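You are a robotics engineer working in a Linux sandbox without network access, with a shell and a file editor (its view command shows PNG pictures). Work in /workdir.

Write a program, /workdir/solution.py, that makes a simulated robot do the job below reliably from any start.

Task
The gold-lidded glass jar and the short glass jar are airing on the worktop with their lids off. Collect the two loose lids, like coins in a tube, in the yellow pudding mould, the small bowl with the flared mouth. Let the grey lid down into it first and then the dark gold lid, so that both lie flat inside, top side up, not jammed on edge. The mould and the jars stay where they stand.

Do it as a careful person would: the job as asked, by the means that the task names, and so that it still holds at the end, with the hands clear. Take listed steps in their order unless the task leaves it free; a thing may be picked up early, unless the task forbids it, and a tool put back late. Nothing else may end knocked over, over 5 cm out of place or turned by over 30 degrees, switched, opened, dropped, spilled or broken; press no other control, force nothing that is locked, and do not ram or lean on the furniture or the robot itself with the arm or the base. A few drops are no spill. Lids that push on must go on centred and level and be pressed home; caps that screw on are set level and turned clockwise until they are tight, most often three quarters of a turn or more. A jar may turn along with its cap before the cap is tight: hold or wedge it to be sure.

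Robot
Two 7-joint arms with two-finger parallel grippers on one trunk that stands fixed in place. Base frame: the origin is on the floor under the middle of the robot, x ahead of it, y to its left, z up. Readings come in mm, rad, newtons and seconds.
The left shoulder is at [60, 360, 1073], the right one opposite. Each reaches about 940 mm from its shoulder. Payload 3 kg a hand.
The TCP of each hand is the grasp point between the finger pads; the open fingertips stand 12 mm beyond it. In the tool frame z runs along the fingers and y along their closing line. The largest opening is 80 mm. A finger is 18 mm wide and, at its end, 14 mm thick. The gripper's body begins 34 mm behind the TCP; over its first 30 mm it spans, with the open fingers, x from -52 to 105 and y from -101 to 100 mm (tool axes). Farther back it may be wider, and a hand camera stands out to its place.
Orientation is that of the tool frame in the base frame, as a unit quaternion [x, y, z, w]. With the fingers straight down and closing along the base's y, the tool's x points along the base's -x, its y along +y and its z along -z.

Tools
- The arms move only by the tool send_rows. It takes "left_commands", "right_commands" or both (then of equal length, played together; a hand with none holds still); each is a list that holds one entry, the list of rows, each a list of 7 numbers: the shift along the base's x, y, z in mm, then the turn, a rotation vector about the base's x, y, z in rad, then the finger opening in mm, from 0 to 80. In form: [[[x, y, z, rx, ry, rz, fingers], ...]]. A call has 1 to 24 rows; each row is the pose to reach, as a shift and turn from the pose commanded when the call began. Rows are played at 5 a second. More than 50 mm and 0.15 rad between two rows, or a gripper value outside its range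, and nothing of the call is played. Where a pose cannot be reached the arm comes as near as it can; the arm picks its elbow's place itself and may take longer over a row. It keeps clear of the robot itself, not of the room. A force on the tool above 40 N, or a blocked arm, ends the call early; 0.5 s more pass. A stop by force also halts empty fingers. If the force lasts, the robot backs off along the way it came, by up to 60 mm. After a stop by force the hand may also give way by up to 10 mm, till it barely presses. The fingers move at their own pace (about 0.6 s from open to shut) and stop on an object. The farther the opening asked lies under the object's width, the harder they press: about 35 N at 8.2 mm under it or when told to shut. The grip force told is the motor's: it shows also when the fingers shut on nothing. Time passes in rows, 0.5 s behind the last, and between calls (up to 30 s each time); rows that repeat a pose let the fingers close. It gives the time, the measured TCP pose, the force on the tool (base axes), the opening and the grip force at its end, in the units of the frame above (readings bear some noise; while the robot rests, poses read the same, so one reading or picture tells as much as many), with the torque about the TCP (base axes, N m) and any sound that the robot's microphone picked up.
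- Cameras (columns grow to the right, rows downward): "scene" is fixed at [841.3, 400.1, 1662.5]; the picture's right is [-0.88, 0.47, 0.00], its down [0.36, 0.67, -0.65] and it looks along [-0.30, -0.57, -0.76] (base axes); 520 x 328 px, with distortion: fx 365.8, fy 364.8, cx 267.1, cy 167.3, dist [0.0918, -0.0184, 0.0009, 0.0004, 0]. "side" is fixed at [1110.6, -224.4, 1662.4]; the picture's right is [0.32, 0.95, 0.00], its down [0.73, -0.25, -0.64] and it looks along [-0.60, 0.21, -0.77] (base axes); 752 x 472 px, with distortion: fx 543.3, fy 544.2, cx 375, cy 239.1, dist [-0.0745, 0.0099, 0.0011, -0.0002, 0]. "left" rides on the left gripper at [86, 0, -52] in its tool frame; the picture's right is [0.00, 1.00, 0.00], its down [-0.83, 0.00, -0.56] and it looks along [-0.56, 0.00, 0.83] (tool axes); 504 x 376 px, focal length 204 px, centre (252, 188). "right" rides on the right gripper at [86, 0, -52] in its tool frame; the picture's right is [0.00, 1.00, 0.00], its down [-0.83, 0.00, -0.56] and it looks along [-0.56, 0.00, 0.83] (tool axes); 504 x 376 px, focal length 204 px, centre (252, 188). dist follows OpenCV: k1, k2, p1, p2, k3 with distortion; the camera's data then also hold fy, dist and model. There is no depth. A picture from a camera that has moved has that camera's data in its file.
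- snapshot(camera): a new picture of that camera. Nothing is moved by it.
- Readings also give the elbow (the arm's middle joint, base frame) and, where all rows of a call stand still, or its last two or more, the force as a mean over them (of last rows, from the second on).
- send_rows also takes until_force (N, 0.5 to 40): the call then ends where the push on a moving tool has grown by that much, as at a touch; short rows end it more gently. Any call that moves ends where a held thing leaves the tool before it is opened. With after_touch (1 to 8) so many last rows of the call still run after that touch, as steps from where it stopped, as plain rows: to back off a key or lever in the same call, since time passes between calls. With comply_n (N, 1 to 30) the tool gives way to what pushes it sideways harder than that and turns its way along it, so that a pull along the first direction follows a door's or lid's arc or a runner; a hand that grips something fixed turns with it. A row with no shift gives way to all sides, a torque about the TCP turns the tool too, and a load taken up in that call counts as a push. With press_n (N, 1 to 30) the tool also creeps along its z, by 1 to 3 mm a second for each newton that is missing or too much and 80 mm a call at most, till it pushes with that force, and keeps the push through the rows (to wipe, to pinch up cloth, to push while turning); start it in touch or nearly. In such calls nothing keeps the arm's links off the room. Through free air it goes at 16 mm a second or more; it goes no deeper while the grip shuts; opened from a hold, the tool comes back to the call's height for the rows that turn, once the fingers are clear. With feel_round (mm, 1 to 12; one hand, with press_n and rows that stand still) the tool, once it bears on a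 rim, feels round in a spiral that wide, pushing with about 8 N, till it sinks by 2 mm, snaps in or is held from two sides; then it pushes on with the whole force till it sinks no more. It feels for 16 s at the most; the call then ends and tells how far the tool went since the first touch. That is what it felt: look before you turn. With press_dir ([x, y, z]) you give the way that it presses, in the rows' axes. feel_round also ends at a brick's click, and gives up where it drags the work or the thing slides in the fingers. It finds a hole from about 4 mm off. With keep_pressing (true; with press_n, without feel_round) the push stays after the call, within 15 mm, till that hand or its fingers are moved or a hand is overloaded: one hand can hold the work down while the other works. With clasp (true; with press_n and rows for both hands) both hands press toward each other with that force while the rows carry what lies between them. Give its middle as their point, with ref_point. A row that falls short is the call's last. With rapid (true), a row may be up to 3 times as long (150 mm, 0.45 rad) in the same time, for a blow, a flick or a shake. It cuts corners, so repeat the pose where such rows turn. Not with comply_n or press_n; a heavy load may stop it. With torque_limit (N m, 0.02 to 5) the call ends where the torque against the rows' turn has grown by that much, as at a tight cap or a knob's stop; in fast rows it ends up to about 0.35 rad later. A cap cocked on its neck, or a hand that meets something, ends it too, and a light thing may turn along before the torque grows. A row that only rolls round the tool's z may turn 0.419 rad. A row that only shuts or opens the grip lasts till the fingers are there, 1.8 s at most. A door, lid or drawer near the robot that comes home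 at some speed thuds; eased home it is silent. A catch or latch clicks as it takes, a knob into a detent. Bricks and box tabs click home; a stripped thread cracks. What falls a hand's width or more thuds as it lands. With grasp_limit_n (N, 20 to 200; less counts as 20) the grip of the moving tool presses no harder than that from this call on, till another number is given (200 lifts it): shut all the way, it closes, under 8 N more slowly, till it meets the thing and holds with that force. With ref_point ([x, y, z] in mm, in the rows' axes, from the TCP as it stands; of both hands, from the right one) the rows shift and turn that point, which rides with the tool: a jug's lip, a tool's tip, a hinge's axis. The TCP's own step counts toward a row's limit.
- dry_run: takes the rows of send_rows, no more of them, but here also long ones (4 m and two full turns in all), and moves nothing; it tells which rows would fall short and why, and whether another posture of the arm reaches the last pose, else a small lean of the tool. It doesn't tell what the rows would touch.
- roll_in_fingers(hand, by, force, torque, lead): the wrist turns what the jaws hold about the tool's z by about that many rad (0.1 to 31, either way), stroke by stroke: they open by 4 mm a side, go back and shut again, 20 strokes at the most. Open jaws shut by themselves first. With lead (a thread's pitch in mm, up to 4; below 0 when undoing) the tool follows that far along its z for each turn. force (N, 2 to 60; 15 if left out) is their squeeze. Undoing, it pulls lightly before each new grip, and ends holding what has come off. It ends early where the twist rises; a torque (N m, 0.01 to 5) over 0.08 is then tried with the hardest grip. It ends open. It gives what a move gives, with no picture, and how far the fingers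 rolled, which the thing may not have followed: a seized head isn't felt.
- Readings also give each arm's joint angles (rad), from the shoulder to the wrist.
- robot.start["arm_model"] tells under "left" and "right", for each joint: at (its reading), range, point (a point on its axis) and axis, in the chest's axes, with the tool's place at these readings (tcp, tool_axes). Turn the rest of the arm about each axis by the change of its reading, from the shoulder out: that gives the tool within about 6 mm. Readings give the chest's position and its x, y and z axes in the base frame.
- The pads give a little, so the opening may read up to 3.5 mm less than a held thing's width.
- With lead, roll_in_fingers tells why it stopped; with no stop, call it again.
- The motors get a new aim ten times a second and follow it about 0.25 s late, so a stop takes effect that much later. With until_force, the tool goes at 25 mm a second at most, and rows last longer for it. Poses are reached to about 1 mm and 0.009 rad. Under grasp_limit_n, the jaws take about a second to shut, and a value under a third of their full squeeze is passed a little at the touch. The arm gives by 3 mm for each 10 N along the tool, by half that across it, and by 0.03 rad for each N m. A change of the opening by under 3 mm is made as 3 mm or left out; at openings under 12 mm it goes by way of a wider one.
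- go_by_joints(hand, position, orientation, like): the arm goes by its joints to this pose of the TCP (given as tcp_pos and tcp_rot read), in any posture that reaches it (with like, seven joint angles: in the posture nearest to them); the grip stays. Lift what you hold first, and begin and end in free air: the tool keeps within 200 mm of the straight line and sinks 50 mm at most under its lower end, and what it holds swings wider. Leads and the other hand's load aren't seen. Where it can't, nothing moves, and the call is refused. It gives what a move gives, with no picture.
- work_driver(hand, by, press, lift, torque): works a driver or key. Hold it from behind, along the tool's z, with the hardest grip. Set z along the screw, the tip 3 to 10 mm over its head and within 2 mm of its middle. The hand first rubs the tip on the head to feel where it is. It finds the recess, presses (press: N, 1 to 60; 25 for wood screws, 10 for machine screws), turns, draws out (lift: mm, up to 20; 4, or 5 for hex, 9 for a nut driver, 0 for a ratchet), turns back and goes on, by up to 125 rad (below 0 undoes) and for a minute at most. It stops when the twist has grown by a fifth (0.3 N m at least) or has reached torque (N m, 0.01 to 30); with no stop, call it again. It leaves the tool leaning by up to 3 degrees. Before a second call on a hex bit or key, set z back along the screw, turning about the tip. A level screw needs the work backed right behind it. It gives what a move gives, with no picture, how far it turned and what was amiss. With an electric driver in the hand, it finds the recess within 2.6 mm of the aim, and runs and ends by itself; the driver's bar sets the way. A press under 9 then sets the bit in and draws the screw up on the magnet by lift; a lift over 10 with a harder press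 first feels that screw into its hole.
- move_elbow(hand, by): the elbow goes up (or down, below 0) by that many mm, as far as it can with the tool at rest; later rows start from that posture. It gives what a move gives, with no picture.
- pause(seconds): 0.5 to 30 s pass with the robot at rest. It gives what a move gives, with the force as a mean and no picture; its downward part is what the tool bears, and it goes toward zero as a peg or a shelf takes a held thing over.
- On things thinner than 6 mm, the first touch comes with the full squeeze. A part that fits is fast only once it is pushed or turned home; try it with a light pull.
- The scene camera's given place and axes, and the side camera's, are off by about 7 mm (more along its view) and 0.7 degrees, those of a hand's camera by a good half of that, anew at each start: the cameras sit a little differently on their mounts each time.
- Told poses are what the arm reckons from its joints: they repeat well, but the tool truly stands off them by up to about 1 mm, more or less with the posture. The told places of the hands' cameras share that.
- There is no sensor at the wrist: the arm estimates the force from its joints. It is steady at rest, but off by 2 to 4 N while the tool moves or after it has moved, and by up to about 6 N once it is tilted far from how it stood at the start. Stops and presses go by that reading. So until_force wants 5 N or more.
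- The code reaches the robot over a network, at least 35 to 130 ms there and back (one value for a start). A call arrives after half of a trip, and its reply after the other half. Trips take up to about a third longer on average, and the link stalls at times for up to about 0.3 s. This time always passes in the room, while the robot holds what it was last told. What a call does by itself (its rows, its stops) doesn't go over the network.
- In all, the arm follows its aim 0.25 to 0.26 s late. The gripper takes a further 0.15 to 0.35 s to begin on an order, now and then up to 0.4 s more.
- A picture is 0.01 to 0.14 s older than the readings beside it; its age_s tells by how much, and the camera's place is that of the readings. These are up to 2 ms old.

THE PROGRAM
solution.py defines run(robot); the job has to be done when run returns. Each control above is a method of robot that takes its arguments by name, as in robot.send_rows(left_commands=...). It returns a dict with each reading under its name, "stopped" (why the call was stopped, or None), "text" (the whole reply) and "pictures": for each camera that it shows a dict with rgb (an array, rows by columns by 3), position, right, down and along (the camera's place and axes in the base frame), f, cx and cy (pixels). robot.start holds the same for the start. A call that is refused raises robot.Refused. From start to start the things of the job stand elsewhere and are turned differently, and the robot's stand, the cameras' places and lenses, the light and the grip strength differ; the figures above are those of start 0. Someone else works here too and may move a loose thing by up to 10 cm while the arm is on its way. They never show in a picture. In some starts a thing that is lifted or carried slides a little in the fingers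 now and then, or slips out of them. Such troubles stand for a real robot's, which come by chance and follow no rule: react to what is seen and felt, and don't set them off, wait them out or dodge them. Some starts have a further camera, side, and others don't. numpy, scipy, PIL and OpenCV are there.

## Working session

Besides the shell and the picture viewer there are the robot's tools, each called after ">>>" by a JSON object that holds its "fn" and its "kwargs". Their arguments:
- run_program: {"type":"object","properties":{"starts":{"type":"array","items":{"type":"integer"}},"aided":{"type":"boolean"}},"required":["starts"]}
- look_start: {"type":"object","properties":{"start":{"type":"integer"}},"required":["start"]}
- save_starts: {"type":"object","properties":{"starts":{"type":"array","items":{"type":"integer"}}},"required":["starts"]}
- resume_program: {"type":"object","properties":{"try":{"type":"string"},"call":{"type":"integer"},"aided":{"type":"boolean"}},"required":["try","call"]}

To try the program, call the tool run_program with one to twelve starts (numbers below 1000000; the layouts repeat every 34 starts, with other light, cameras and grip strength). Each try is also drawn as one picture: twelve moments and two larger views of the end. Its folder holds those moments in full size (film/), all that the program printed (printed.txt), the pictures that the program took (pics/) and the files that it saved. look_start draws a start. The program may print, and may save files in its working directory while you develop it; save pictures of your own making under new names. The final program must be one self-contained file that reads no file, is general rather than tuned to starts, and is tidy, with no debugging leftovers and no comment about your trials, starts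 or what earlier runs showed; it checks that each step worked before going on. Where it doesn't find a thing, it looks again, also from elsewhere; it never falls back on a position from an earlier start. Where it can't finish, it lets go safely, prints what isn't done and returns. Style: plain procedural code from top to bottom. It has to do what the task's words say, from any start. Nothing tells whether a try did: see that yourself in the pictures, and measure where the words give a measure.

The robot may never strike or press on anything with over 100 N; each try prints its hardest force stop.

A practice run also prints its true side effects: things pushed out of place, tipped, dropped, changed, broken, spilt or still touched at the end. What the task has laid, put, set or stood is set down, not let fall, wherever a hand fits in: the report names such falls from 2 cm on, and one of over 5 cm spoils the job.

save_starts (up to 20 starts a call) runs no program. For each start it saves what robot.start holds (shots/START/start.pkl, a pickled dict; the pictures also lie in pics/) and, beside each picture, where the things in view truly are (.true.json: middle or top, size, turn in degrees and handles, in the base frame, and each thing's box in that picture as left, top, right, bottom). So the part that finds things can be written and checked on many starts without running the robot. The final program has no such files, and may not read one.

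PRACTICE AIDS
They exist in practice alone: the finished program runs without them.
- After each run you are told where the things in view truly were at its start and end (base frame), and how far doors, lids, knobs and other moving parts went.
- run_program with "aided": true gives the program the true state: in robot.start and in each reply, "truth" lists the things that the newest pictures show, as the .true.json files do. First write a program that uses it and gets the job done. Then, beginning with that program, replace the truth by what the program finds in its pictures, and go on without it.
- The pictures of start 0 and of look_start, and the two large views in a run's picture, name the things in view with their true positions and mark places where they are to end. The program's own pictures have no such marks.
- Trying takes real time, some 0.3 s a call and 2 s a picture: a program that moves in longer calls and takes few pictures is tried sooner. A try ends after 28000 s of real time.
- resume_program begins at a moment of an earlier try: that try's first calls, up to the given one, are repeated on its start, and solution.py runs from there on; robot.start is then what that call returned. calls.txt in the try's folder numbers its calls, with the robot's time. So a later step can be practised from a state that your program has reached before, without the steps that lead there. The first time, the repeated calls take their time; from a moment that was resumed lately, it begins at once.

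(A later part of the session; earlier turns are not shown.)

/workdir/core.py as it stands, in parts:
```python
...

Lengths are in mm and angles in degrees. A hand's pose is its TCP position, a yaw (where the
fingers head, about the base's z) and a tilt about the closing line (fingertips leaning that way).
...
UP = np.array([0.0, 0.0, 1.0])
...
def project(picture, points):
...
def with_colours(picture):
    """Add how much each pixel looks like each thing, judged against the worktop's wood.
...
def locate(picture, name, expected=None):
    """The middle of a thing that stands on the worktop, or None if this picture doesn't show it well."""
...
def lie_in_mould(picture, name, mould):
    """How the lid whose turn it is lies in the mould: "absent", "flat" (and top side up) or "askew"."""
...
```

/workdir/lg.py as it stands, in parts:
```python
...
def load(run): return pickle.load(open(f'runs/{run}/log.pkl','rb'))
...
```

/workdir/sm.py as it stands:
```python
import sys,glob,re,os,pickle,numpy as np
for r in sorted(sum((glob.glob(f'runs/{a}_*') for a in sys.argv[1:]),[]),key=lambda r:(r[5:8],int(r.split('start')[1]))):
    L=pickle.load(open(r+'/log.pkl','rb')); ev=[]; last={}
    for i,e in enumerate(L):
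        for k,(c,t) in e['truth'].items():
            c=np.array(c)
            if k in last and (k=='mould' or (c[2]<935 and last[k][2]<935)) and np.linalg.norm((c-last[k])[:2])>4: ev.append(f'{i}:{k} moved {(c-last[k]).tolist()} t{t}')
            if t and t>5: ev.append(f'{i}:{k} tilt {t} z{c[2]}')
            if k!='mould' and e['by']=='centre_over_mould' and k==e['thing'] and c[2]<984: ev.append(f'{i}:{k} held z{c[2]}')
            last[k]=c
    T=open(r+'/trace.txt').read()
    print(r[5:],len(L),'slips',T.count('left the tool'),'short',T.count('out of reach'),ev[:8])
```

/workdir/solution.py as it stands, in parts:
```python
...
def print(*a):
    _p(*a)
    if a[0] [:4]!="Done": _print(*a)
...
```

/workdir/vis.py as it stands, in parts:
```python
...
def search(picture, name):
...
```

```bash
cd /workdir && cp core.py solution.py && cut -c1-200 runs/016_start217/trace.txt | tail -n 30; python sm.py 016 2>&1 | tail -n 20
```

```text
    #fit gold [ 761.9 -160.5  906. ] lean 0.0 vis 1.00 agr 0.84
plan [ 761.9 -160.5  906. ] [683.8 -14.4 930. ] ('right', -14, 0.0)
  #send 30.6 left [460.2, 359.9, 1202.6] [-0. -0.] gap 80.0 0.1 F [-0.1, -0.4, 0.2]  
  #send 33.7 right [761.6, -160.3, 995.2] [-14.   0.] gap 80.0 0.0 F [-0.5, -0.8, -0.4]  
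  #look 8 right hover_over gold=[760.0, -160.0, 906.0]/0 grey=[682.0, -14.0, 910.0]/0 mould=[682.0, -14.0, 930.0]/0
    #fit gold [ 761.5 -160.1  906. ] lean 0.0 vis 1.00 agr 1.00
even gold 0.01
  #send 34.8 right [761.6, -160.7, 985.0] [-14.   0.] gap 80.0 0.0 F [-0.8, 0.6, -0.1]  
  #send 36.1 right [762.0, -159.5, 939.0] [-14.  -0.] gap 80.0 0.0 F [-0.4, -0.3, 0.9]  
  #send 38.2 right [761.7, -160.1, 913.8] [-14.  -0.] gap 80.0 0.1 F [-1.2, 0.0, 0.4]  
  #send 40.0 right [761.7, -160.1, 913.8] [-14.  -0.] gap 64.2 32.5 F [-1.1, 0.0, 0.2]  
  #send 41.7 right [761.1, -160.9, 994.8] [-14.  -0.] gap 64.2 32.3 F [-1.2, 0.4, -0.2]  
  #send 43.9 right [683.6, -14.1, 995.6] [29. -0.] gap 63.8 31.8 F [1.5, -0.3, 0.3]  
  #look 9 right centre_over_mould gold=[682.0, -15.0, 986.0]/0 grey=[682.0, -14.0, 910.0]/0 mould=[682.0, -14.0, 930.0]/0
    #fit gold [682.1 -15.1 986.1] lean 0.9 vis 0.76 agr 0.82
    #fit gold [681.7 -15.5 986.6] lean 1.3 vis 0.76 agr 0.82
    #fit gold [681.2 -15.9 987.1] lean 1.8 vis 0.76 agr 0.82
    #fit mould [682.4 -14.3 930. ] lean 0.0 vis 0.66 agr 0.93
  #send 47.0 right [684.7, -13.5, 951.9] [29. -0.] gap 63.8 31.6 F [0.2, 0.1, -0.9]  
  #send 48.7 right [684.8, -13.5, 952.0] [29. -0.] gap 67.7 0.0 F [0.6, -0.1, -0.8]  
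  #send 50.5 right [684.8, -13.5, 952.0] [29. -0.] gap 55.6 0.2 F [0.6, -0.1, -0.8]  
  #send 51.8 right [684.6, -13.7, 995.1] [29. -0.] gap 55.6 0.0 F [-0.1, 0.6, 0.2]  
  #send 53.0 right [709.0, 1.1, 1057.5] [29.  0.] gap 79.7 0.0 F [-0.3, -0.2, -0.5]  
  #look 10 right inspect gold=[686.0, -19.0, 922.0]/0 grey=[683.0, -15.0, 910.0]/0 mould=[683.0, -15.0, 930.0]/0
    #fit mould [684.9 -14.7 930. ] lean 0.0 vis 1.00 agr 0.99
    #fit face [686.5 -18.  927.7] lean 0.7 vis 1.00 agr 1.00
even gold 0.06
lie gold flat
Done: the gold lid lies flat on the grey lid in the mould.
  #send 56.4 right [460.2, -360.3, 1203.5] [-0. -0.] gap 79.7 0.0 F [-0.6, 0.3, -1.0]  
016_start204 13 slips 0 short 0 []
016_start216 11 slips 0 short 0 []
016_start217 11 slips 0 short 0 []
016_start218 11 slips 0 short 0 []
016_start219 11 slips 0 short 0 []
016_start220 11 slips 0 short 0 []
016_start221 11 slips 0 short 0 []
016_start222 12 slips 0 short 0 []
016_start223 12 slips 0 short 0 []
016_start224 12 slips 0 short 0 []
016_start225 11 slips 0 short 0 []
016_start226 11 slips 0 short 0 []
```

>>> {"fn": "run_program", "kwargs": {"starts": [1227,1228,1229,1230,1231,1232,1233,1234,1235,1236,1237,1238]}}

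```text
start 1227: the program ran to its end; ended at 57 s after 40 calls; force stops 0; side effects: none; picture: runs/017_start1227/film.png
truly, at the start (base frame, mm): jar lid middle [810.0, 150.0, 906.0], turned -90.0 degrees; flan mould top [741.0, -46.0, 904.0], turned 179.0 degrees; jar lid middle [810.0, -160.0, 906.0], turned -90.0 degrees; pudding mould middle [741.0, -46.0, 930.0], turned 179.0 degrees
truly, at the end (base frame, mm): jar lid middle [740.0, -46.0, 910.0], turned -106.0 degrees; flan mould top [741.0, -47.0, 904.0], turned 178.0 degrees; jar lid middle [740.0, -47.0, 922.0], turned -149.0 degrees
truly, parts that move: top left kitchen bench drawer slides from 0 (shut) to 635 (open) mm: 0 at the start, 0 to 0 on the way, 0 at the end; second left kitchen bench drawer slides from 0 (shut) to 635 (open) mm: 0 at the start, 0 to 0 on the way, 0 at the end
Done: the gold lid lies flat on the grey lid in the mould.

start 1228: the program ran to its end; ended at 63 s after 42 calls; force stops 0; side effects: none; picture: runs/017_start1228/film.png
truly, at the start (base frame, mm): jar lid middle [710.0, 100.0, 906.0], turned -90.0 degrees; flan mould top [741.0, -99.0, 904.0], turned -175.0 degrees; jar lid middle [710.0, -210.0, 906.0], turned -90.0 degrees; pudding mould middle [741.0, -99.0, 930.0], turned -175.0 degrees; teaspoon middle [835.0, -510.0, 907.0], turned -88.0 degrees; slice of bread middle [924.0, -330.0, 924.0]; wooden board middle [925.0, -270.0, 909.0], turned -90.0 degrees; tongs middle [875.0, 85.0, 915.0], turned -87.0 degrees; slice of bread middle [924.0, -206.0, 924.0]
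truly, at the end (base frame, mm): jar lid middle [741.0, -101.0, 910.0], turned -106.0 degrees; flan mould top [741.0, -98.0, 904.0], turned -175.0 degrees; jar lid middle [740.0, -99.0, 922.0], turned 3.0 degrees
truly, parts that move: top left kitchen bench drawer slides from 0 (shut) to 635 (open) mm: 0 at the start, 0 to 0 on the way, 0 at the end; second left kitchen bench drawer slides from 0 (shut) to 635 (open) mm: 0 at the start, 0 to 0 on the way, 0 at the end
Done: the gold lid lies flat on the grey lid in the mould.

start 1229: the program ran to its end; ended at 58 s after 40 calls; force stops 0; side effects: none; picture: runs/017_start1229/film.png
truly, at the start (base frame, mm): jar lid middle [760.0, 150.0, 906.0], turned -90.0 degrees; flan mould top [731.0, -15.0, 904.0], turned 22.0 degrees; jar lid middle [760.0, -160.0, 906.0], turned -90.0 degrees; pudding mould middle [731.0, -15.0, 930.0], turned 22.0 degrees; tongs middle [925.0, 135.0, 915.0], turned -87.0 degrees
truly, at the end (base frame, mm): jar lid middle [731.0, -16.0, 910.0], turned -79.0 degrees; flan mould top [731.0, -16.0, 904.0], turned 22.0 degrees; jar lid middle [730.0, -16.0, 922.0], turned -124.0 degrees
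truly, parts that move: top left kitchen bench drawer slides from 0 (shut) to 635 (open) mm: 0 at the start, 0 to 0 on the way, 0 at the end; second left kitchen bench drawer slides from 0 (shut) to 635 (open) mm: 0 at the start, 0 to 0 on the way, 0 at the end
Done: the gold lid lies flat on the grey lid in the mould.

start 1230: the program ran to its end; ended at 88 s after 62 calls; force stops 0; side effects: none; picture: runs/017_start1230/film.png
truly, at the start (base frame, mm): jar lid middle [760.0, 150.0, 906.0], turned -90.0 degrees; flan mould top [689.0, -38.0, 904.0], turned 5.0 degrees; jar lid middle [760.0, -160.0, 906.0], turned -90.0 degrees; pudding mould middle [689.0, -38.0, 930.0], turned 5.0 degrees
truly, at the end (base frame, mm): jar lid middle [688.0, -37.0, 910.0], turned -61.0 degrees; flan mould top [688.0, -38.0, 904.0], turned 5.0 degrees; jar lid middle [688.0, -39.0, 922.0], turned -151.0 degrees
truly, parts that move: top left kitchen bench drawer slides from 0 (shut) to 635 (open) mm: 0 at the start, 0 to 0 on the way, 0 at the end; second left kitchen bench drawer slides from 0 (shut) to 635 (open) mm: 0 at the start, 0 to 0 on the way, 0 at the end
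Done: the gold lid lies flat on the grey lid in the mould.

start 1231: the program ran to its end; ended at 58 s after 40 calls; force stops 0; side effects: none; picture: runs/017_start1231/film.png
truly, at the start (base frame, mm): jar lid middle [760.0, 100.0, 906.0], turned -90.0 degrees; flan mould top [749.0, -68.0, 904.0], turned 142.0 degrees; jar lid middle [760.0, -210.0, 906.0], turned -90.0 degrees; pudding mould middle [749.0, -68.0, 930.0], turned 142.0 degrees
truly, at the end (base frame, mm): jar lid middle [747.0, -68.0, 910.0], turned -87.0 degrees; flan mould top [749.0, -69.0, 904.0], turned 142.0 degrees; jar lid middle [748.0, -69.0, 922.0], turned -124.0 degrees
truly, parts that move: top left kitchen bench drawer slides from 0 (shut) to 635 (open) mm: 0 at the start, 0 to 0 on the way, 0 at the end; second left kitchen bench drawer slides from 0 (shut) to 635 (open) mm: 0 at the start, 0 to 0 on the way, 0 at the end
Done: the gold lid lies flat on the grey lid in the mould.

start 1232: the program ran to its end; ended at 59 s after 40 calls; force stops 0; side effects: none; picture: runs/017_start1232/film.png
truly, at the start (base frame, mm): jar lid middle [710.0, 150.0, 906.0], turned -90.0 degrees; flan mould top [677.0, 18.0, 904.0], turned 126.0 degrees; jar lid middle [710.0, -160.0, 906.0], turned -90.0 degrees; pudding mould middle [677.0, 18.0, 930.0], turned 126.0 degrees; slice of bread middle [924.0, -280.0, 924.0]
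truly, at the end (base frame, mm): jar lid middle [676.0, 18.0, 910.0], turned -48.0 degrees; flan mould top [677.0, 18.0, 904.0], turned 126.0 degrees; jar lid middle [676.0, 17.0, 922.0], turned -75.0 degrees
truly, parts that move: top left kitchen bench drawer slides from 0 (shut) to 635 (open) mm: 0 at the start, 0 to 0 on the way, 0 at the end; second left kitchen bench drawer slides from 0 (shut) to 635 (open) mm: 0 at the start, 0 to 0 on the way, 0 at the end
Done: the gold lid lies flat on the grey lid in the mould.

start 1233: the program ran to its end; ended at 57 s after 40 calls; force stops 0; side effects: none; picture: runs/017_start1233/film.png
truly, at the start (base frame, mm): jar lid middle [710.0, 150.0, 906.0], turned -90.0 degrees; flan mould top [677.0, 10.0, 904.0], turned 149.0 degrees; jar lid middle [710.0, -160.0, 906.0], turned -90.0 degrees; pudding mould middle [677.0, 10.0, 930.0], turned 149.0 degrees; tongs middle [875.0, 135.0, 915.0], turned -87.0 degrees
truly, at the end (base frame, mm): jar lid middle [677.0, 11.0, 910.0], turned -57.0 degrees; flan mould top [678.0, 10.0, 904.0], turned 148.0 degrees; jar lid middle [677.0, 10.0, 922.0], turned -101.0 degrees
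truly, parts that move: top left kitchen bench drawer slides from 0 (shut) to 635 (open) mm: 0 at the start, 0 to 0 on the way, 0 at the end; second left kitchen bench drawer slides from 0 (shut) to 635 (open) mm: 0 at the start, 0 to 0 on the way, 0 at the end
Done: the gold lid lies flat on the grey lid in the mould.

start 1234: the program ran to its end; ended at 61 s after 40 calls; force stops 0; side effects: none; picture: runs/017_start1234/film.png
truly, at the start (base frame, mm): jar lid middle [810.0, 150.0, 906.0], turned -90.0 degrees; flan mould top [723.0, -42.0, 904.0], turned 174.0 degrees; jar lid middle [810.0, -160.0, 906.0], turned -90.0 degrees; pudding mould middle [723.0, -42.0, 930.0], turned 174.0 degrees
truly, at the end (base frame, mm): jar lid middle [722.0, -41.0, 910.0], turned -105.0 degrees; flan mould top [723.0, -42.0, 904.0], turned 174.0 degrees; jar lid middle [722.0, -42.0, 922.0], turned -155.0 degrees
truly, parts that move: top left kitchen bench drawer slides from 0 (shut) to 635 (open) mm: 0 at the start, 0 to 0 on the way, 0 at the end; second left kitchen bench drawer slides from 0 (shut) to 635 (open) mm: 0 at the start, 0 to 0 on the way, 0 at the end
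Done: the gold lid lies flat on the grey lid in the mould.

start 1235: the program ran to its end; ended at 61 s after 41 calls; force stops 0; side effects: none; picture: runs/017_start1235/film.png
truly, at the start (base frame, mm): jar lid middle [710.0, 200.0, 906.0], turned -90.0 degrees; flan mould top [652.0, 6.0, 904.0], turned 96.0 degrees; jar lid middle [710.0, -110.0, 906.0], turned -90.0 degrees; pudding mould middle [652.0, 6.0, 930.0], turned 96.0 degrees; slice of bread middle [924.0, -230.0, 924.0]; slice of bread middle [924.0, -106.0, 924.0]; wooden board middle [925.0, -170.0, 909.0], turned -90.0 degrees; teaspoon middle [835.0, -410.0, 907.0], turned -88.0 degrees; tongs middle [875.0, 185.0, 915.0], turned -87.0 degrees
truly, at the end (base frame, mm): jar lid middle [651.0, 5.0, 910.0], turned -106.0 degrees; flan mould top [652.0, 5.0, 904.0], turned 97.0 degrees; jar lid middle [652.0, 3.0, 922.0], turned -27.0 degrees
truly, parts that move: top left kitchen bench drawer slides from 0 (shut) to 635 (open) mm: 0 at the start, 0 to 0 on the way, 0 at the end; second left kitchen bench drawer slides from 0 (shut) to 635 (open) mm: 0 at the start, 0 to 0 on the way, 0 at the end
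Done: the gold lid lies flat on the grey lid in the mould.

start 1236: the program ran to its end; ended at 58 s after 40 calls; force stops 0; side effects: none; picture: runs/017_start1236/film.png
truly, at the start (base frame, mm): jar lid middle [760.0, 100.0, 906.0], turned -90.0 degrees; flan mould top [703.0, -50.0, 904.0], turned 160.0 degrees; jar lid middle [760.0, -210.0, 906.0], turned -90.0 degrees; pudding mould middle [703.0, -50.0, 930.0], turned 160.0 degrees; tongs middle [925.0, 85.0, 915.0], turned -87.0 degrees
truly, at the end (base frame, mm): jar lid middle [702.0, -48.0, 910.0], turned -58.0 degrees; flan mould top [703.0, -48.0, 904.0], turned 160.0 degrees; jar lid middle [703.0, -49.0, 922.0], turned -47.0 degrees
truly, parts that move: top left kitchen bench drawer slides from 0 (shut) to 635 (open) mm: 0 at the start, 0 to 0 on the way, 0 at the end; second left kitchen bench drawer slides from 0 (shut) to 635 (open) mm: 0 at the start, 0 to 0 on the way, 0 at the end
Done: the gold lid lies flat on the grey lid in the mould.

start 1237: the program ran to its end; ended at 56 s after 40 calls; force stops 0; side effects: none; picture: runs/017_start1237/film.png
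truly, at the start (base frame, mm): jar lid middle [760.0, 150.0, 906.0], turned -90.0 degrees; flan mould top [682.0, -15.0, 904.0], turned 41.0 degrees; jar lid middle [760.0, -160.0, 906.0], turned -90.0 degrees; pudding mould middle [682.0, -15.0, 930.0], turned 41.0 degrees
truly, at the end (base frame, mm): jar lid middle [682.0, -16.0, 910.0], turned -105.0 degrees; flan mould top [682.0, -17.0, 904.0], turned 41.0 degrees; jar lid middle [682.0, -17.0, 922.0], turned -47.0 degrees
truly, parts that move: top left kitchen bench drawer slides from 0 (shut) to 635 (open) mm: 0 at the start, 0 to 0 on the way, 0 at the end; second left kitchen bench drawer slides from 0 (shut) to 635 (open) mm: 0 at the start, 0 to 0 on the way, 0 at the end
Done: the gold lid lies flat on the grey lid in the mould.

start 1238: the program ran to its end; ended at 58 s after 40 calls; force stops 0; side effects: none; picture: runs/017_start1238/film.png
truly, at the start (base frame, mm): jar lid middle [710.0, 150.0, 906.0], turned -90.0 degrees; flan mould top [657.0, 7.0, 904.0], turned -171.0 degrees; jar lid middle [710.0, -160.0, 906.0], turned -90.0 degrees; pudding mould middle [657.0, 7.0, 930.0], turned -171.0 degrees
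truly, at the end (base frame, mm): jar lid middle [655.0, 4.0, 910.0], turned -148.0 degrees; flan mould top [658.0, 5.0, 904.0], turned -172.0 degrees; jar lid middle [657.0, 6.0, 922.0], turned -45.0 degrees
truly, parts that move: top left kitchen bench drawer slides from 0 (shut) to 635 (open) mm: 0 at the start, 0 to 0 on the way, 0 at the end; second left kitchen bench drawer slides from 0 (shut) to 635 (open) mm: 0 at the start, 0 to 0 on the way, 0 at the end
Done: the gold lid lies flat on the grey lid in the mould.
```

```bash
cd /workdir && awk '{printf "%s:%s%s ", $1,$2,($4=="snapshot"?"S":"")} END{print ""}' runs/017_start1230/calls.txt; ls runs/017_start1230/pics | grep png | tr '\n' ' '; ls runs/017_start1230/film
```

```text
1:0.3S 2:1.7 3:4.5 4:4.6S 5:4.7S 6:7.0 7:7.1S 8:8.2 9:9.6 10:11.8 11:13.4 12:15.2 13:16.6 14:18.2 15:18.3S 16:18.4S 17:21.3 18:21.4S 19:23.2 20:24.6 21:26.8 22:28.6 23:30.2 24:31.2 25:33.1 26:33.2S 27:33.4S 28:35.6 29:35.7S 30:36.8 31:38.2 32:40.4 33:42.2 34:44.0 35:46.0 36:46.0S 37:49.0 38:50.9 39:52.7 40:53.9 41:55.1 42:55.2S 43:56.3 44:56.3S 45:56.5S 46:60.3 47:63.9 48:64.0S 49:65.0 50:66.4 51:68.6 52:70.4 53:72.2 54:74.8 55:74.9S 56:78.0 57:79.9 58:81.7 59:83.1 60:84.3 61:84.4S 62:87.7 
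000_left.png 000_right.png 000_scene.png 000_side.png 001_left.png 004_left.png 005_left.png 008_left.png 017_left.png 018_left.png 021_left.png 031_left.png 032_left.png 035_left.png 043_left.png 051_left.png 053_left.png 054_left.png 058_right.png 067_right.png 075_right.png 00_0s.png
01_7s.png
02_18s.png
03_25s.png
04_30s.png
05_42s.png
06_49s.png
07_60s.png
08_66s.png
09_72s.png
10_83s.png
11_88s.png
```

View /workdir/runs/017_start1230/film.png

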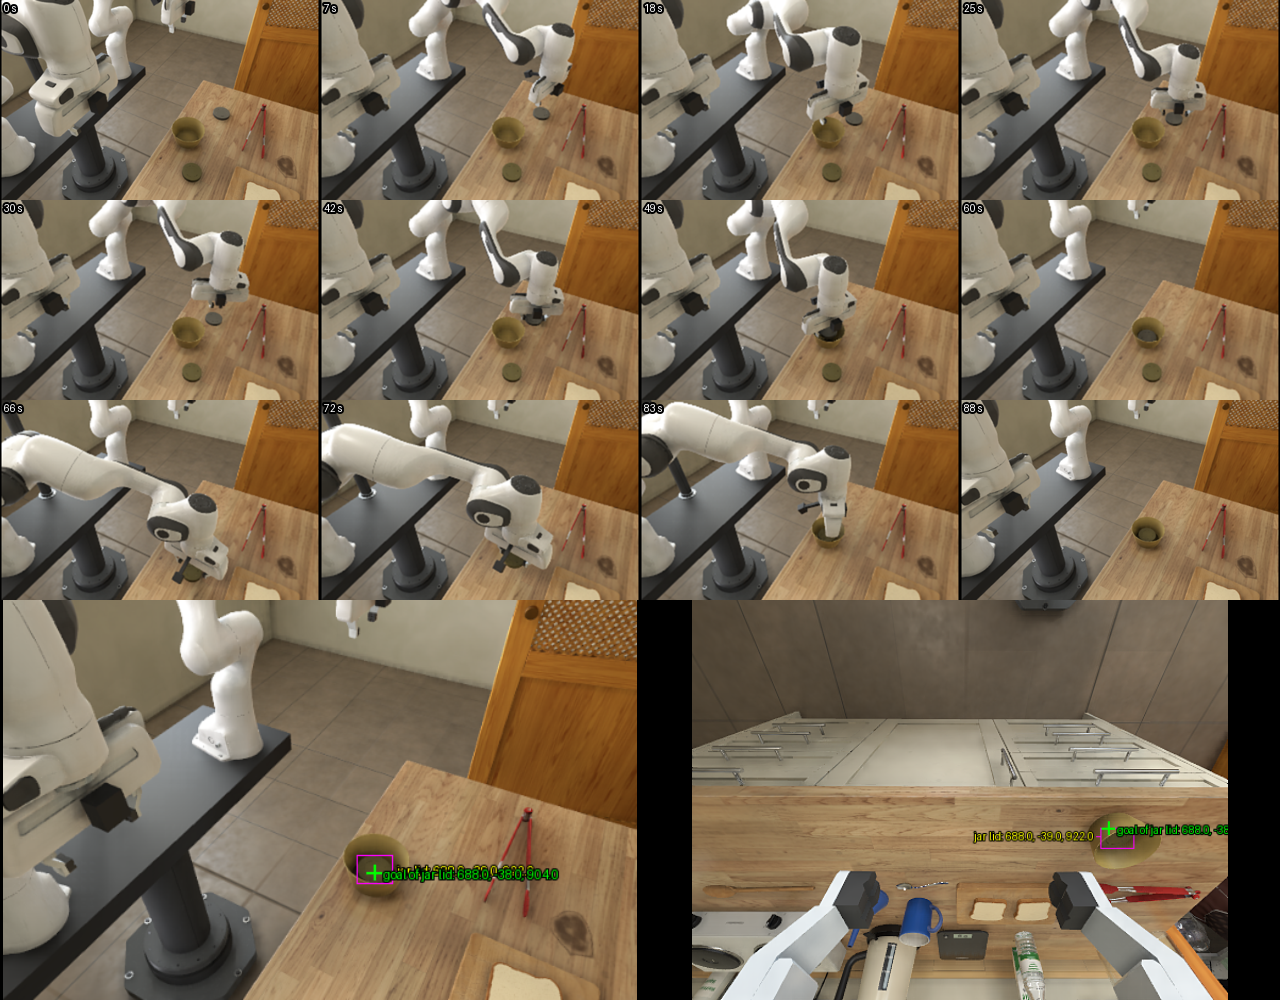

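>>> {"fn": "run_program", "kwargs": {"starts": [1239,1240,1241,1242,1243,1244,1245,1246,1247,1248,1249]}}

```text
start 1239: the program ran to its end; ended at 57 s after 41 calls; force stops 0; side effects: none; picture: runs/018_start1239/film.png
truly, at the start (base frame, mm): jar lid middle [810.0, 200.0, 906.0], turned -90.0 degrees; flan mould top [775.0, 21.0, 904.0], turned -129.0 degrees; jar lid middle [810.0, -110.0, 906.0], turned -90.0 degrees; pudding mould middle [775.0, 21.0, 930.0], turned -129.0 degrees
truly, at the end (base frame, mm): jar lid middle [775.0, 20.0, 910.0], turned -103.0 degrees; flan mould top [775.0, 20.0, 904.0], turned -129.0 degrees; jar lid middle [775.0, 20.0, 922.0], turned -126.0 degrees
truly, parts that move: top left kitchen bench drawer slides from 0 (shut) to 635 (open) mm: 0 at the start, 0 to 0 on the way, 0 at the end; second left kitchen bench drawer slides from 0 (shut) to 635 (open) mm: 0 at the start, 0 to 0 on the way, 0 at the end
Done: the gold lid lies flat on the grey lid in the mould.

start 1240: the program ran to its end; ended at 58 s after 40 calls; force stops 0; side effects: none; picture: runs/018_start1240/film.png
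truly, at the start (base frame, mm): jar lid middle [810.0, 150.0, 906.0], turned -90.0 degrees; flan mould top [717.0, -16.0, 904.0], turned 37.0 degrees; jar lid middle [810.0, -160.0, 906.0], turned -90.0 degrees; pudding mould middle [717.0, -16.0, 930.0], turned 37.0 degrees
truly, at the end (base frame, mm): jar lid middle [715.0, -15.0, 910.0], turned -105.0 degrees; flan mould top [717.0, -17.0, 904.0], turned 37.0 degrees; jar lid middle [717.0, -17.0, 922.0], turned -56.0 degrees
truly, parts that move: top left kitchen bench drawer slides from 0 (shut) to 635 (open) mm: 0 at the start, 0 to 0 on the way, 0 at the end; second left kitchen bench drawer slides from 0 (shut) to 635 (open) mm: 0 at the start, 0 to 0 on the way, 0 at the end
Done: the gold lid lies flat on the grey lid in the mould.

start 1241: the program ran to its end; ended at 61 s after 40 calls; force stops 0; side effects: none; picture: runs/018_start1241/film.png
truly, at the start (base frame, mm): jar lid middle [760.0, 100.0, 906.0], turned -90.0 degrees; flan mould top [782.0, -11.0, 904.0], turned -173.0 degrees; jar lid middle [760.0, -210.0, 906.0], turned -90.0 degrees
truly, at the end (base frame, mm): jar lid middle [781.0, -11.0, 910.0], turned -74.0 degrees; flan mould top [782.0, -13.0, 904.0], turned -173.0 degrees; jar lid middle [781.0, -13.0, 922.0], turned -77.0 degrees
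truly, parts that move: top left kitchen bench drawer slides from 0 (shut) to 635 (open) mm: 0 at the start, 0 to 0 on the way, 0 at the end; second left kitchen bench drawer slides from 0 (shut) to 635 (open) mm: 0 at the start, 0 to 0 on the way, 0 at the end
Done: the gold lid lies flat on the grey lid in the mould.

start 1242: the program ran to its end; ended at 56 s after 40 calls; force stops 0; side effects: none; picture: runs/018_start1242/film.png
truly, at the start (base frame, mm): jar lid middle [760.0, 100.0, 906.0], turned -90.0 degrees; flan mould top [665.0, -69.0, 904.0], turned 175.0 degrees; jar lid middle [760.0, -210.0, 906.0], turned -90.0 degrees; pudding mould middle [665.0, -69.0, 930.0], turned 175.0 degrees
truly, at the end (base frame, mm): jar lid middle [664.0, -69.0, 910.0], turned -106.0 degrees; flan mould top [665.0, -70.0, 904.0], turned 175.0 degrees; jar lid middle [664.0, -69.0, 922.0], turned -61.0 degrees
truly, parts that move: top left kitchen bench drawer slides from 0 (shut) to 635 (open) mm: 0 at the start, 0 to 0 on the way, 0 at the end; second left kitchen bench drawer slides from 0 (shut) to 635 (open) mm: 0 at the start, 0 to 0 on the way, 0 at the end
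Done: the gold lid lies flat on the grey lid in the mould.

start 1243: the program ran to its end; ended at 60 s after 45 calls; force stops 0; side effects: none; picture: runs/018_start1243/film.png
truly, at the start (base frame, mm): jar lid middle [810.0, 150.0, 906.0], turned -90.0 degrees; flan mould top [863.0, 37.0, 904.0], turned 1.0 degrees; jar lid middle [810.0, -160.0, 906.0], turned -90.0 degrees
truly, at the end (base frame, mm): jar lid middle [861.0, 38.0, 910.0], turned -81.0 degrees; flan mould top [862.0, 37.0, 904.0], turned 1.0 degrees; jar lid middle [860.0, 35.0, 922.0], turned -79.0 degrees
truly, parts that move: top left kitchen bench drawer slides from 0 (shut) to 635 (open) mm: 0 at the start, 0 to 0 on the way, 0 at the end; second left kitchen bench drawer slides from 0 (shut) to 635 (open) mm: 0 at the start, 0 to 0 on the way, 0 at the end
Done: the gold lid lies flat on the grey lid in the mould.

start 1244: the program ran to its end; ended at 58 s after 44 calls; force stops 0; side effects: none; picture: runs/018_start1244/film.png
truly, at the start (base frame, mm): jar lid middle [710.0, 150.0, 906.0], turned -90.0 degrees; flan mould top [713.0, -23.0, 904.0], turned 122.0 degrees; jar lid middle [710.0, -160.0, 906.0], turned -90.0 degrees; pudding mould middle [713.0, -23.0, 930.0], turned 122.0 degrees; tongs middle [875.0, 135.0, 915.0], turned -87.0 degrees; slice of bread middle [924.0, -280.0, 924.0]
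truly, at the end (base frame, mm): jar lid middle [713.0, -23.0, 910.0], turned -87.0 degrees; flan mould top [713.0, -24.0, 904.0], turned 123.0 degrees; jar lid middle [714.0, -23.0, 922.0], turned -117.0 degrees
truly, parts that move: top left kitchen bench drawer slides from 0 (shut) to 635 (open) mm: 0 at the start, 0 to 0 on the way, 0 at the end; second left kitchen bench drawer slides from 0 (shut) to 635 (open) mm: 0 at the start, 0 to 0 on the way, 0 at the end
Done: the gold lid lies flat on the grey lid in the mould.

start 1245: the program ran to its end; ended at 61 s after 40 calls; force stops 0; side effects: none; picture: runs/018_start1245/film.png
truly, at the start (base frame, mm): jar lid middle [810.0, 150.0, 906.0], turned -90.0 degrees; flan mould top [758.0, -9.0, 904.0], turned 147.0 degrees; jar lid middle [810.0, -160.0, 906.0], turned -90.0 degrees; pudding mould middle [758.0, -9.0, 930.0], turned 147.0 degrees
truly, at the end (base frame, mm): jar lid middle [757.0, -9.0, 910.0], turned -140.0 degrees; flan mould top [758.0, -10.0, 904.0], turned 147.0 degrees; jar lid middle [757.0, -10.0, 922.0], turned -40.0 degrees
truly, parts that move: top left kitchen bench drawer slides from 0 (shut) to 635 (open) mm: 0 at the start, 0 to 0 on the way, 0 at the end; second left kitchen bench drawer slides from 0 (shut) to 635 (open) mm: 0 at the start, 0 to 0 on the way, 0 at the end
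Done: the gold lid lies flat on the grey lid in the mould.

start 1246: the program ran to its end; ended at 57 s after 40 calls; force stops 0; side effects: none; picture: runs/018_start1246/film.png
truly, at the start (base frame, mm): jar lid middle [810.0, 100.0, 906.0], turned -90.0 degrees; flan mould top [717.0, -42.0, 904.0], turned 96.0 degrees; jar lid middle [810.0, -210.0, 906.0], turned -90.0 degrees; pudding mould middle [717.0, -42.0, 930.0], turned 96.0 degrees
truly, at the end (base frame, mm): jar lid middle [714.0, -42.0, 910.0], turned -125.0 degrees; flan mould top [717.0, -43.0, 904.0], turned 96.0 degrees; jar lid middle [715.0, -42.0, 922.0], turned -76.0 degrees
truly, parts that move: top left kitchen bench drawer slides from 0 (shut) to 635 (open) mm: 0 at the start, 0 to 0 on the way, 0 at the end; second left kitchen bench drawer slides from 0 (shut) to 635 (open) mm: 0 at the start, 0 to 0 on the way, 0 at the end
Done: the gold lid lies flat on the grey lid in the mould.

start 1247: the program ran to its end; ended at 56 s after 40 calls; force stops 0; side effects: none; picture: runs/018_start1247/film.png
truly, at the start (base frame, mm): jar lid middle [810.0, 150.0, 906.0], turned -90.0 degrees; flan mould top [847.0, 16.0, 904.0], turned 171.0 degrees; jar lid middle [810.0, -160.0, 906.0], turned -90.0 degrees
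truly, at the end (base frame, mm): jar lid middle [845.0, 16.0, 910.0], turned -90.0 degrees; flan mould top [847.0, 15.0, 904.0], turned 171.0 degrees; jar lid middle [848.0, 15.0, 922.0], turned -79.0 degrees
truly, parts that move: top left kitchen bench drawer slides from 0 (shut) to 635 (open) mm: 0 at the start, 0 to 0 on the way, 0 at the end; second left kitchen bench drawer slides from 0 (shut) to 635 (open) mm: 0 at the start, 0 to 0 on the way, 0 at the end
Done: the gold lid lies flat on the grey lid in the mould.

start 1248: the program ran to its end; ended at 56 s after 40 calls; force stops 0; side effects: none; picture: runs/018_start1248/film.png
truly, at the start (base frame, mm): jar lid middle [810.0, 100.0, 906.0], turned -90.0 degrees; flan mould top [813.0, -18.0, 904.0], turned -176.0 degrees; jar lid middle [810.0, -210.0, 906.0], turned -90.0 degrees
truly, at the end (base frame, mm): jar lid middle [810.0, -18.0, 910.0], turned -61.0 degrees; flan mould top [812.0, -19.0, 904.0], turned -176.0 degrees; jar lid middle [811.0, -19.0, 922.0], turned -77.0 degrees
truly, parts that move: top left kitchen bench drawer slides from 0 (shut) to 635 (open) mm: 0 at the start, 0 to 0 on the way, 0 at the end; second left kitchen bench drawer slides from 0 (shut) to 635 (open) mm: 0 at the start, 0 to 0 on the way, 0 at the end
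Done: the gold lid lies flat on the grey lid in the mould.

start 1249: the program ran to its end; ended at 56 s after 43 calls; force stops 0; side effects: none; picture: runs/018_start1249/film.png
truly, at the start (base frame, mm): jar lid middle [760.0, 150.0, 906.0], turned -90.0 degrees; flan mould top [776.0, -34.0, 904.0], turned 75.0 degrees; jar lid middle [760.0, -160.0, 906.0], turned -90.0 degrees
truly, at the end (base frame, mm): jar lid middle [775.0, -34.0, 910.0], turned -102.0 degrees; flan mould top [776.0, -35.0, 904.0], turned 75.0 degrees; jar lid middle [776.0, -34.0, 922.0], turned -112.0 degrees
truly, parts that move: top left kitchen bench drawer slides from 0 (shut) to 635 (open) mm: 0 at the start, 0 to 0 on the way, 0 at the end; second left kitchen bench drawer slides from 0 (shut) to 635 (open) mm: 0 at the start, 0 to 0 on the way, 0 at the end
Done: the gold lid lies flat on the grey lid in the mould.
```

>>> {"fn": "run_program", "kwargs": {"starts": [1250,1251,1252,1253,1254,1255,1256,1257,1258,1259,1260]}}

```text
start 1250: the program ran to its end; ended at 59 s after 40 calls; force stops 0; side effects: none; picture: runs/019_start1250/film.png
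truly, at the start (base frame, mm): jar lid middle [710.0, 200.0, 906.0], turned -90.0 degrees; flan mould top [657.0, 32.0, 904.0], turned 110.0 degrees; jar lid middle [710.0, -110.0, 906.0], turned -90.0 degrees; pudding mould middle [657.0, 32.0, 930.0], turned 110.0 degrees
truly, at the end (base frame, mm): jar lid middle [658.0, 32.0, 910.0], turned -132.0 degrees; flan mould top [658.0, 32.0, 904.0], turned 110.0 degrees; jar lid middle [657.0, 32.0, 922.0], turned -41.0 degrees
truly, parts that move: top left kitchen bench drawer slides from 0 (shut) to 635 (open) mm: 0 at the start, 0 to 0 on the way, 0 at the end; second left kitchen bench drawer slides from 0 (shut) to 635 (open) mm: 0 at the start, 0 to 0 on the way, 0 at the end
Done: the gold lid lies flat on the grey lid in the mould.

start 1251: the program ran to its end; ended at 59 s after 40 calls; force stops 0; side effects: none; picture: runs/019_start1251/film.png
truly, at the start (base frame, mm): jar lid middle [760.0, 150.0, 906.0], turned -90.0 degrees; flan mould top [674.0, 15.0, 904.0], turned -90.0 degrees; jar lid middle [760.0, -160.0, 906.0], turned -90.0 degrees; pudding mould middle [674.0, 15.0, 930.0], turned -90.0 degrees
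truly, at the end (base frame, mm): jar lid middle [675.0, 15.0, 910.0], turned -131.0 degrees; flan mould top [675.0, 14.0, 904.0], turned -90.0 degrees; jar lid middle [679.0, 16.0, 922.0], turned -73.0 degrees
truly, parts that move: top left kitchen bench drawer slides from 0 (shut) to 635 (open) mm: 0 at the start, 0 to 0 on the way, 0 at the end; second left kitchen bench drawer slides from 0 (shut) to 635 (open) mm: 0 at the start, 0 to 0 on the way, 0 at the end
Done: the gold lid lies flat on the grey lid in the mould.

start 1252: the program ran to its end; ended at 58 s after 40 calls; force stops 0; side effects: none; picture: runs/019_start1252/film.png
truly, at the start (base frame, mm): jar lid middle [710.0, 100.0, 906.0], turned -90.0 degrees; flan mould top [678.0, -75.0, 904.0], turned 4.0 degrees; jar lid middle [710.0, -210.0, 906.0], turned -90.0 degrees; pudding mould middle [678.0, -75.0, 930.0], turned 4.0 degrees; slice of bread middle [924.0, -330.0, 924.0]; tongs middle [875.0, 85.0, 915.0], turned -87.0 degrees; wooden board middle [925.0, -270.0, 909.0], turned -90.0 degrees; slice of bread middle [924.0, -205.0, 924.0]; teaspoon middle [835.0, -510.0, 907.0], turned -88.0 degrees
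truly, at the end (base frame, mm): jar lid middle [680.0, -75.0, 910.0], turned -81.0 degrees; flan mould top [679.0, -76.0, 904.0], turned 3.0 degrees; jar lid middle [679.0, -75.0, 922.0], turned -130.0 degrees
truly, parts that move: top left kitchen bench drawer slides from 0 (shut) to 635 (open) mm: 0 at the start, 0 to 0 on the way, 0 at the end; second left kitchen bench drawer slides from 0 (shut) to 635 (open) mm: 0 at the start, 0 to 0 on the way, 0 at the end
Done: the gold lid lies flat on the grey lid in the mould.

start 1253: the program ran to its end; ended at 69 s after 50 calls; force stops 0; side effects: none; picture: runs/019_start1253/film.png
truly, at the start (base frame, mm): jar lid middle [760.0, 150.0, 906.0], turned -90.0 degrees; flan mould top [744.0, -12.0, 904.0], turned -133.0 degrees; jar lid middle [760.0, -160.0, 906.0], turned -90.0 degrees; pudding mould middle [744.0, -12.0, 930.0], turned -133.0 degrees
truly, at the end (base frame, mm): jar lid middle [745.0, -12.0, 910.0], turned -78.0 degrees; flan mould top [746.0, -12.0, 904.0], turned -133.0 degrees; jar lid middle [745.0, -12.0, 922.0], turned -117.0 degrees
truly, parts that move: top left kitchen bench drawer slides from 0 (shut) to 635 (open) mm: 0 at the start, 0 to 0 on the way, 0 at the end; second left kitchen bench drawer slides from 0 (shut) to 635 (open) mm: 0 at the start, 0 to 0 on the way, 0 at the end
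Done: the gold lid lies flat on the grey lid in the mould.

start 1254: the program ran to its end; ended at 56 s after 40 calls; force stops 0; side effects: none; picture: runs/019_start1254/film.png
truly, at the start (base frame, mm): jar lid middle [760.0, 100.0, 906.0], turned -90.0 degrees; flan mould top [674.0, -84.0, 904.0], turned -154.0 degrees; jar lid middle [760.0, -210.0, 906.0], turned -90.0 degrees; pudding mould middle [674.0, -84.0, 930.0], turned -154.0 degrees
truly, at the end (base frame, mm): jar lid middle [674.0, -84.0, 910.0], turned -106.0 degrees; flan mould top [675.0, -84.0, 904.0], turned -154.0 degrees; jar lid middle [671.0, -83.0, 922.0], turned -55.0 degrees; pudding mould middle [675.0, -84.0, 930.0], turned -154.0 degrees
truly, parts that move: top left kitchen bench drawer slides from 0 (shut) to 635 (open) mm: 0 at the start, 0 to 0 on the way, 0 at the end; second left kitchen bench drawer slides from 0 (shut) to 635 (open) mm: 0 at the start, 0 to 0 on the way, 0 at the end
Done: the gold lid lies flat on the grey lid in the mould.

start 1255: the program ran to its end; ended at 61 s after 42 calls; force stops 0; side effects: none; picture: runs/019_start1255/film.png
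truly, at the start (base frame, mm): jar lid middle [760.0, 200.0, 906.0], turned -90.0 degrees; flan mould top [755.0, 19.0, 904.0], turned 167.0 degrees; jar lid middle [760.0, -110.0, 906.0], turned -90.0 degrees; pudding mould middle [755.0, 19.0, 930.0], turned 167.0 degrees
truly, at the end (base frame, mm): jar lid middle [756.0, 19.0, 910.0], turned -103.0 degrees; flan mould top [755.0, 20.0, 904.0], turned 167.0 degrees; jar lid middle [757.0, 20.0, 922.0], turned -119.0 degrees
truly, parts that move: top left kitchen bench drawer slides from 0 (shut) to 635 (open) mm: 0 at the start, 0 to 0 on the way, 0 at the end; second left kitchen bench drawer slides from 0 (shut) to 635 (open) mm: 0 at the start, 0 to 0 on the way, 0 at the end
Done: the gold lid lies flat on the grey lid in the mould.

start 1256: the program ran to its end; ended at 56 s after 41 calls; force stops 0; side effects: none; picture: runs/019_start1256/film.png
truly, at the start (base frame, mm): jar lid middle [810.0, 150.0, 906.0], turned -90.0 degrees; flan mould top [863.0, 26.0, 904.0], turned 7.0 degrees; jar lid middle [810.0, -160.0, 906.0], turned -90.0 degrees
truly, at the end (base frame, mm): jar lid middle [862.0, 26.0, 910.0], turned -98.0 degrees; flan mould top [862.0, 25.0, 904.0], turned 7.0 degrees; jar lid middle [864.0, 26.0, 922.0], turned -80.0 degrees
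truly, parts that move: top left kitchen bench drawer slides from 0 (shut) to 635 (open) mm: 0 at the start, 0 to 0 on the way, 0 at the end; second left kitchen bench drawer slides from 0 (shut) to 635 (open) mm: 0 at the start, 0 to 0 on the way, 0 at the end
Done: the gold lid lies flat on the grey lid in the mould.

start 1257: the program ran to its end; ended at 59 s after 40 calls; force stops 0; side effects: none; picture: runs/019_start1257/film.png
truly, at the start (base frame, mm): jar lid middle [710.0, 200.0, 906.0], turned -90.0 degrees; flan mould top [644.0, 29.0, 904.0], turned -84.0 degrees; jar lid middle [710.0, -110.0, 906.0], turned -90.0 degrees; pudding mould middle [644.0, 29.0, 930.0], turned -84.0 degrees
truly, at the end (base frame, mm): jar lid middle [642.0, 31.0, 910.0], turned -106.0 degrees; flan mould top [644.0, 30.0, 904.0], turned -84.0 degrees; jar lid middle [645.0, 31.0, 922.0], turned -33.0 degrees
truly, parts that move: top left kitchen bench drawer slides from 0 (shut) to 635 (open) mm: 0 at the start, 0 to 0 on the way, 0 at the end; second left kitchen bench drawer slides from 0 (shut) to 635 (open) mm: 0 at the start, 0 to 0 on the way, 0 at the end
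Done: the gold lid lies flat on the grey lid in the mould.

start 1258: the program ran to its end; ended at 71 s after 46 calls; force stops 0; side effects: none; picture: runs/019_start1258/film.png
truly, at the start (base frame, mm): jar lid middle [760.0, 100.0, 906.0], turned -90.0 degrees; flan mould top [781.0, -76.0, 904.0], turned -7.0 degrees; jar lid middle [760.0, -210.0, 906.0], turned -90.0 degrees; pudding mould middle [781.0, -76.0, 930.0], turned -7.0 degrees
truly, at the end (base frame, mm): jar lid middle [780.0, -76.0, 910.0], turned -101.0 degrees; flan mould top [782.0, -78.0, 904.0], turned -8.0 degrees; jar lid middle [782.0, -77.0, 922.0], turned -110.0 degrees
truly, parts that move: top left kitchen bench drawer slides from 0 (shut) to 635 (open) mm: 0 at the start, 0 to 0 on the way, 0 at the end; second left kitchen bench drawer slides from 0 (shut) to 635 (open) mm: 0 at the start, 0 to 0 on the way, 0 at the end
Done: the gold lid lies flat on the grey lid in the mould.

start 1259: the program ran to its end; ended at 55 s after 40 calls; force stops 0; side effects: none; picture: runs/019_start1259/film.png
truly, at the start (base frame, mm): jar lid middle [810.0, 150.0, 906.0], turned -90.0 degrees; flan mould top [801.0, 34.0, 904.0], turned -98.0 degrees; jar lid middle [810.0, -160.0, 906.0], turned -90.0 degrees
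truly, at the end (base frame, mm): jar lid middle [801.0, 32.0, 910.0], turned -54.0 degrees; flan mould top [801.0, 33.0, 904.0], turned -98.0 degrees; jar lid middle [801.0, 31.0, 922.0], turned -75.0 degrees
truly, parts that move: top left kitchen bench drawer slides from 0 (shut) to 635 (open) mm: 0 at the start, 0 to 0 on the way, 0 at the end; second left kitchen bench drawer slides from 0 (shut) to 635 (open) mm: 0 at the start, 0 to 0 on the way, 0 at the end
Done: the gold lid lies flat on the grey lid in the mould.

start 1260: the program ran to its end; ended at 57 s after 40 calls; force stops 0; side effects: none; picture: runs/019_start1260/film.png
truly, at the start (base frame, mm): jar lid middle [810.0, 100.0, 906.0], turned -90.0 degrees; flan mould top [737.0, -43.0, 904.0], turned -179.0 degrees; jar lid middle [810.0, -210.0, 906.0], turned -90.0 degrees; pudding mould middle [737.0, -43.0, 930.0], turned -179.0 degrees
truly, at the end (base frame, mm): jar lid middle [736.0, -42.0, 910.0], turned -139.0 degrees; flan mould top [737.0, -43.0, 904.0], turned -179.0 degrees; jar lid middle [737.0, -43.0, 922.0], turned -84.0 degrees
truly, parts that move: top left kitchen bench drawer slides from 0 (shut) to 635 (open) mm: 0 at the start, 0 to 0 on the way, 0 at the end; second left kitchen bench drawer slides from 0 (shut) to 635 (open) mm: 0 at the start, 0 to 0 on the way, 0 at the end
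Done: the gold lid lies flat on the grey lid in the mould.
```

```bash
cd /workdir && cat > t15.py <<'E'
import glob,json,re,numpy as np,cv2
from core import *
runs=sorted(glob.glob('runs/01[789]_start12*'))
def pic(f):
    d=json.load(open(f[:-4]+'.json')); p={k:(np.array(v) if isinstance(v,list) else v) for k,v in d.items()}
    p['rgb']=cv2.imread(f)[...,::-1]; return p
tiles=[]
for r in runs:
    fs=sorted(f for f in glob.glob(r+'/pics/*.png') if re.search('(left|right).png',f) and '/000_' not in f)
    got={}
    for f in fs:
        p=pic(f)
        if abs(p['position'][2]-1110)>6: continue
        q=with_colours(p); m=locate(q,'mould')
        if m is None: continue
        if 'grey' not in got:
            if lie_in_mould(q,'grey',m)!='absent': got['grey']=(p,m)
        got['last']=(p,m)
    for k in ('grey','last'):
        p,m=got[k]; c=project(p,(m-8*UP)[None])[0]; z=1.15; h=70
        t=cv2.warpAffine(np.ascontiguousarray(p['rgb']),np.array([[z,0,h-z*c[0]],[0,z,h-z*c[1]]]),(2*h,2*h),flags=cv2.INTER_CUBIC)
        cv2.putText(t,r[-4:]+(' 1st' if k=='grey' else ' end'),(2,11),0,0.4,(255,255,255),1); tiles.append(t)
while len(tiles)%10: tiles.append(tiles[0]*0)
cv2.imwrite('v/t15.png',np.vstack([np.hstack(tiles[i:i+10]) for i in range(0,len(tiles),10)])[...,::-1])
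print(len(runs))
E
python t15.py
for s in 019_start1253 019_start1258 018_start1243 018_start1244 018_start1249; do echo $s; awk '{printf "%s%s ", $2,($4=="snapshot"?"S":"")} END{print ""}' runs/$s/calls.txt; done; cmp core.py solution.py && echo same
```

```text
019_start1253
0.3S 1.9 4.8 4.9S 5.0S 7.0 7.1S 8.1 9.5 11.7 13.4 14.9 16.7 16.8S 16.9S 19.1 19.1S 20.2 21.6 23.7 25.5 27.2 29.0 29.1S 31.9 33.3 35.7 36.9 38.1 38.2S 39.2 39.3S 39.4S 43.2 46.3 46.4S 47.4 48.8 50.9 52.7 54.4 56.2 56.2S 59.3 61.2 62.9 64.3 65.4 65.5S 69.0 
019_start1258
0.3S 1.9 4.7 4.8S 5.0S 5.1S 5.2S 9.2 13.0 13.1S 17.4 20.8 20.8S 21.9 23.3 25.6 27.3 28.9 30.7 30.8S 33.6 35.5 37.3 38.5 39.9 40.0S 41.1 41.2S 41.3S 45.3 48.3 48.4S 49.5 50.9 53.1 54.9 56.6 58.2 58.4S 61.5 62.9 64.5 65.8 67.1 67.2S 70.5 
018_start1243
0.3S 2.5 5.5 5.6S 5.8S 5.9S 7.8 7.9S 9.0 10.4 12.6 14.4 16.0 17.8 17.9S 19.0 19.1S 22.0 23.4 25.0 26.2 27.6 27.7S 28.8 28.9S 29.0S 32.7 35.9 36.0S 37.1 38.5 40.7 42.5 44.3 46.3 46.4S 47.5 47.6S 50.5 51.9 53.5 54.7 56.3 56.4S 60.2 
018_start1244
0.3S 1.9 4.5 4.5S 4.7S 4.8S 4.9S 6.5 6.5S 8.2 8.3S 9.4 10.8 12.9 14.7 16.5 18.4 18.5S 21.4 22.8 24.6 25.7 26.9 27.0S 28.0 28.1S 28.2S 32.0 34.9 35.0S 36.1 37.5 39.7 41.5 43.2 44.8 44.9S 48.0 50.0 51.6 53.0 54.2 54.3S 57.7 
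018_start1249
0.3S 1.9 4.8 4.8S 4.9S 5.0S 7.0 7.1S 8.1 9.4 11.6 13.3 15.1 17.0 17.0S 18.1 18.1S 21.0 22.4 23.9 25.1 26.4 26.5S 27.5 27.5S 27.6S 31.5 34.6 34.6S 35.6 37.0 39.0 40.7 42.3 43.8 43.9S 46.9 48.3 50.0 51.4 52.5 52.6S 55.9 
sameTraceback (most recent call last):
  File "/workdir/t15.py", line 20, in <module>
    p,m=got[k]; c=project(p,(m-8*UP)[None])[0]; z=1.15; h=70
        ~~~^^^
KeyError: 'grey'
```

View /workdir/v/t15.png

```text
The path /workdir/v/t15.png does not exist. Please provide a valid path.
```

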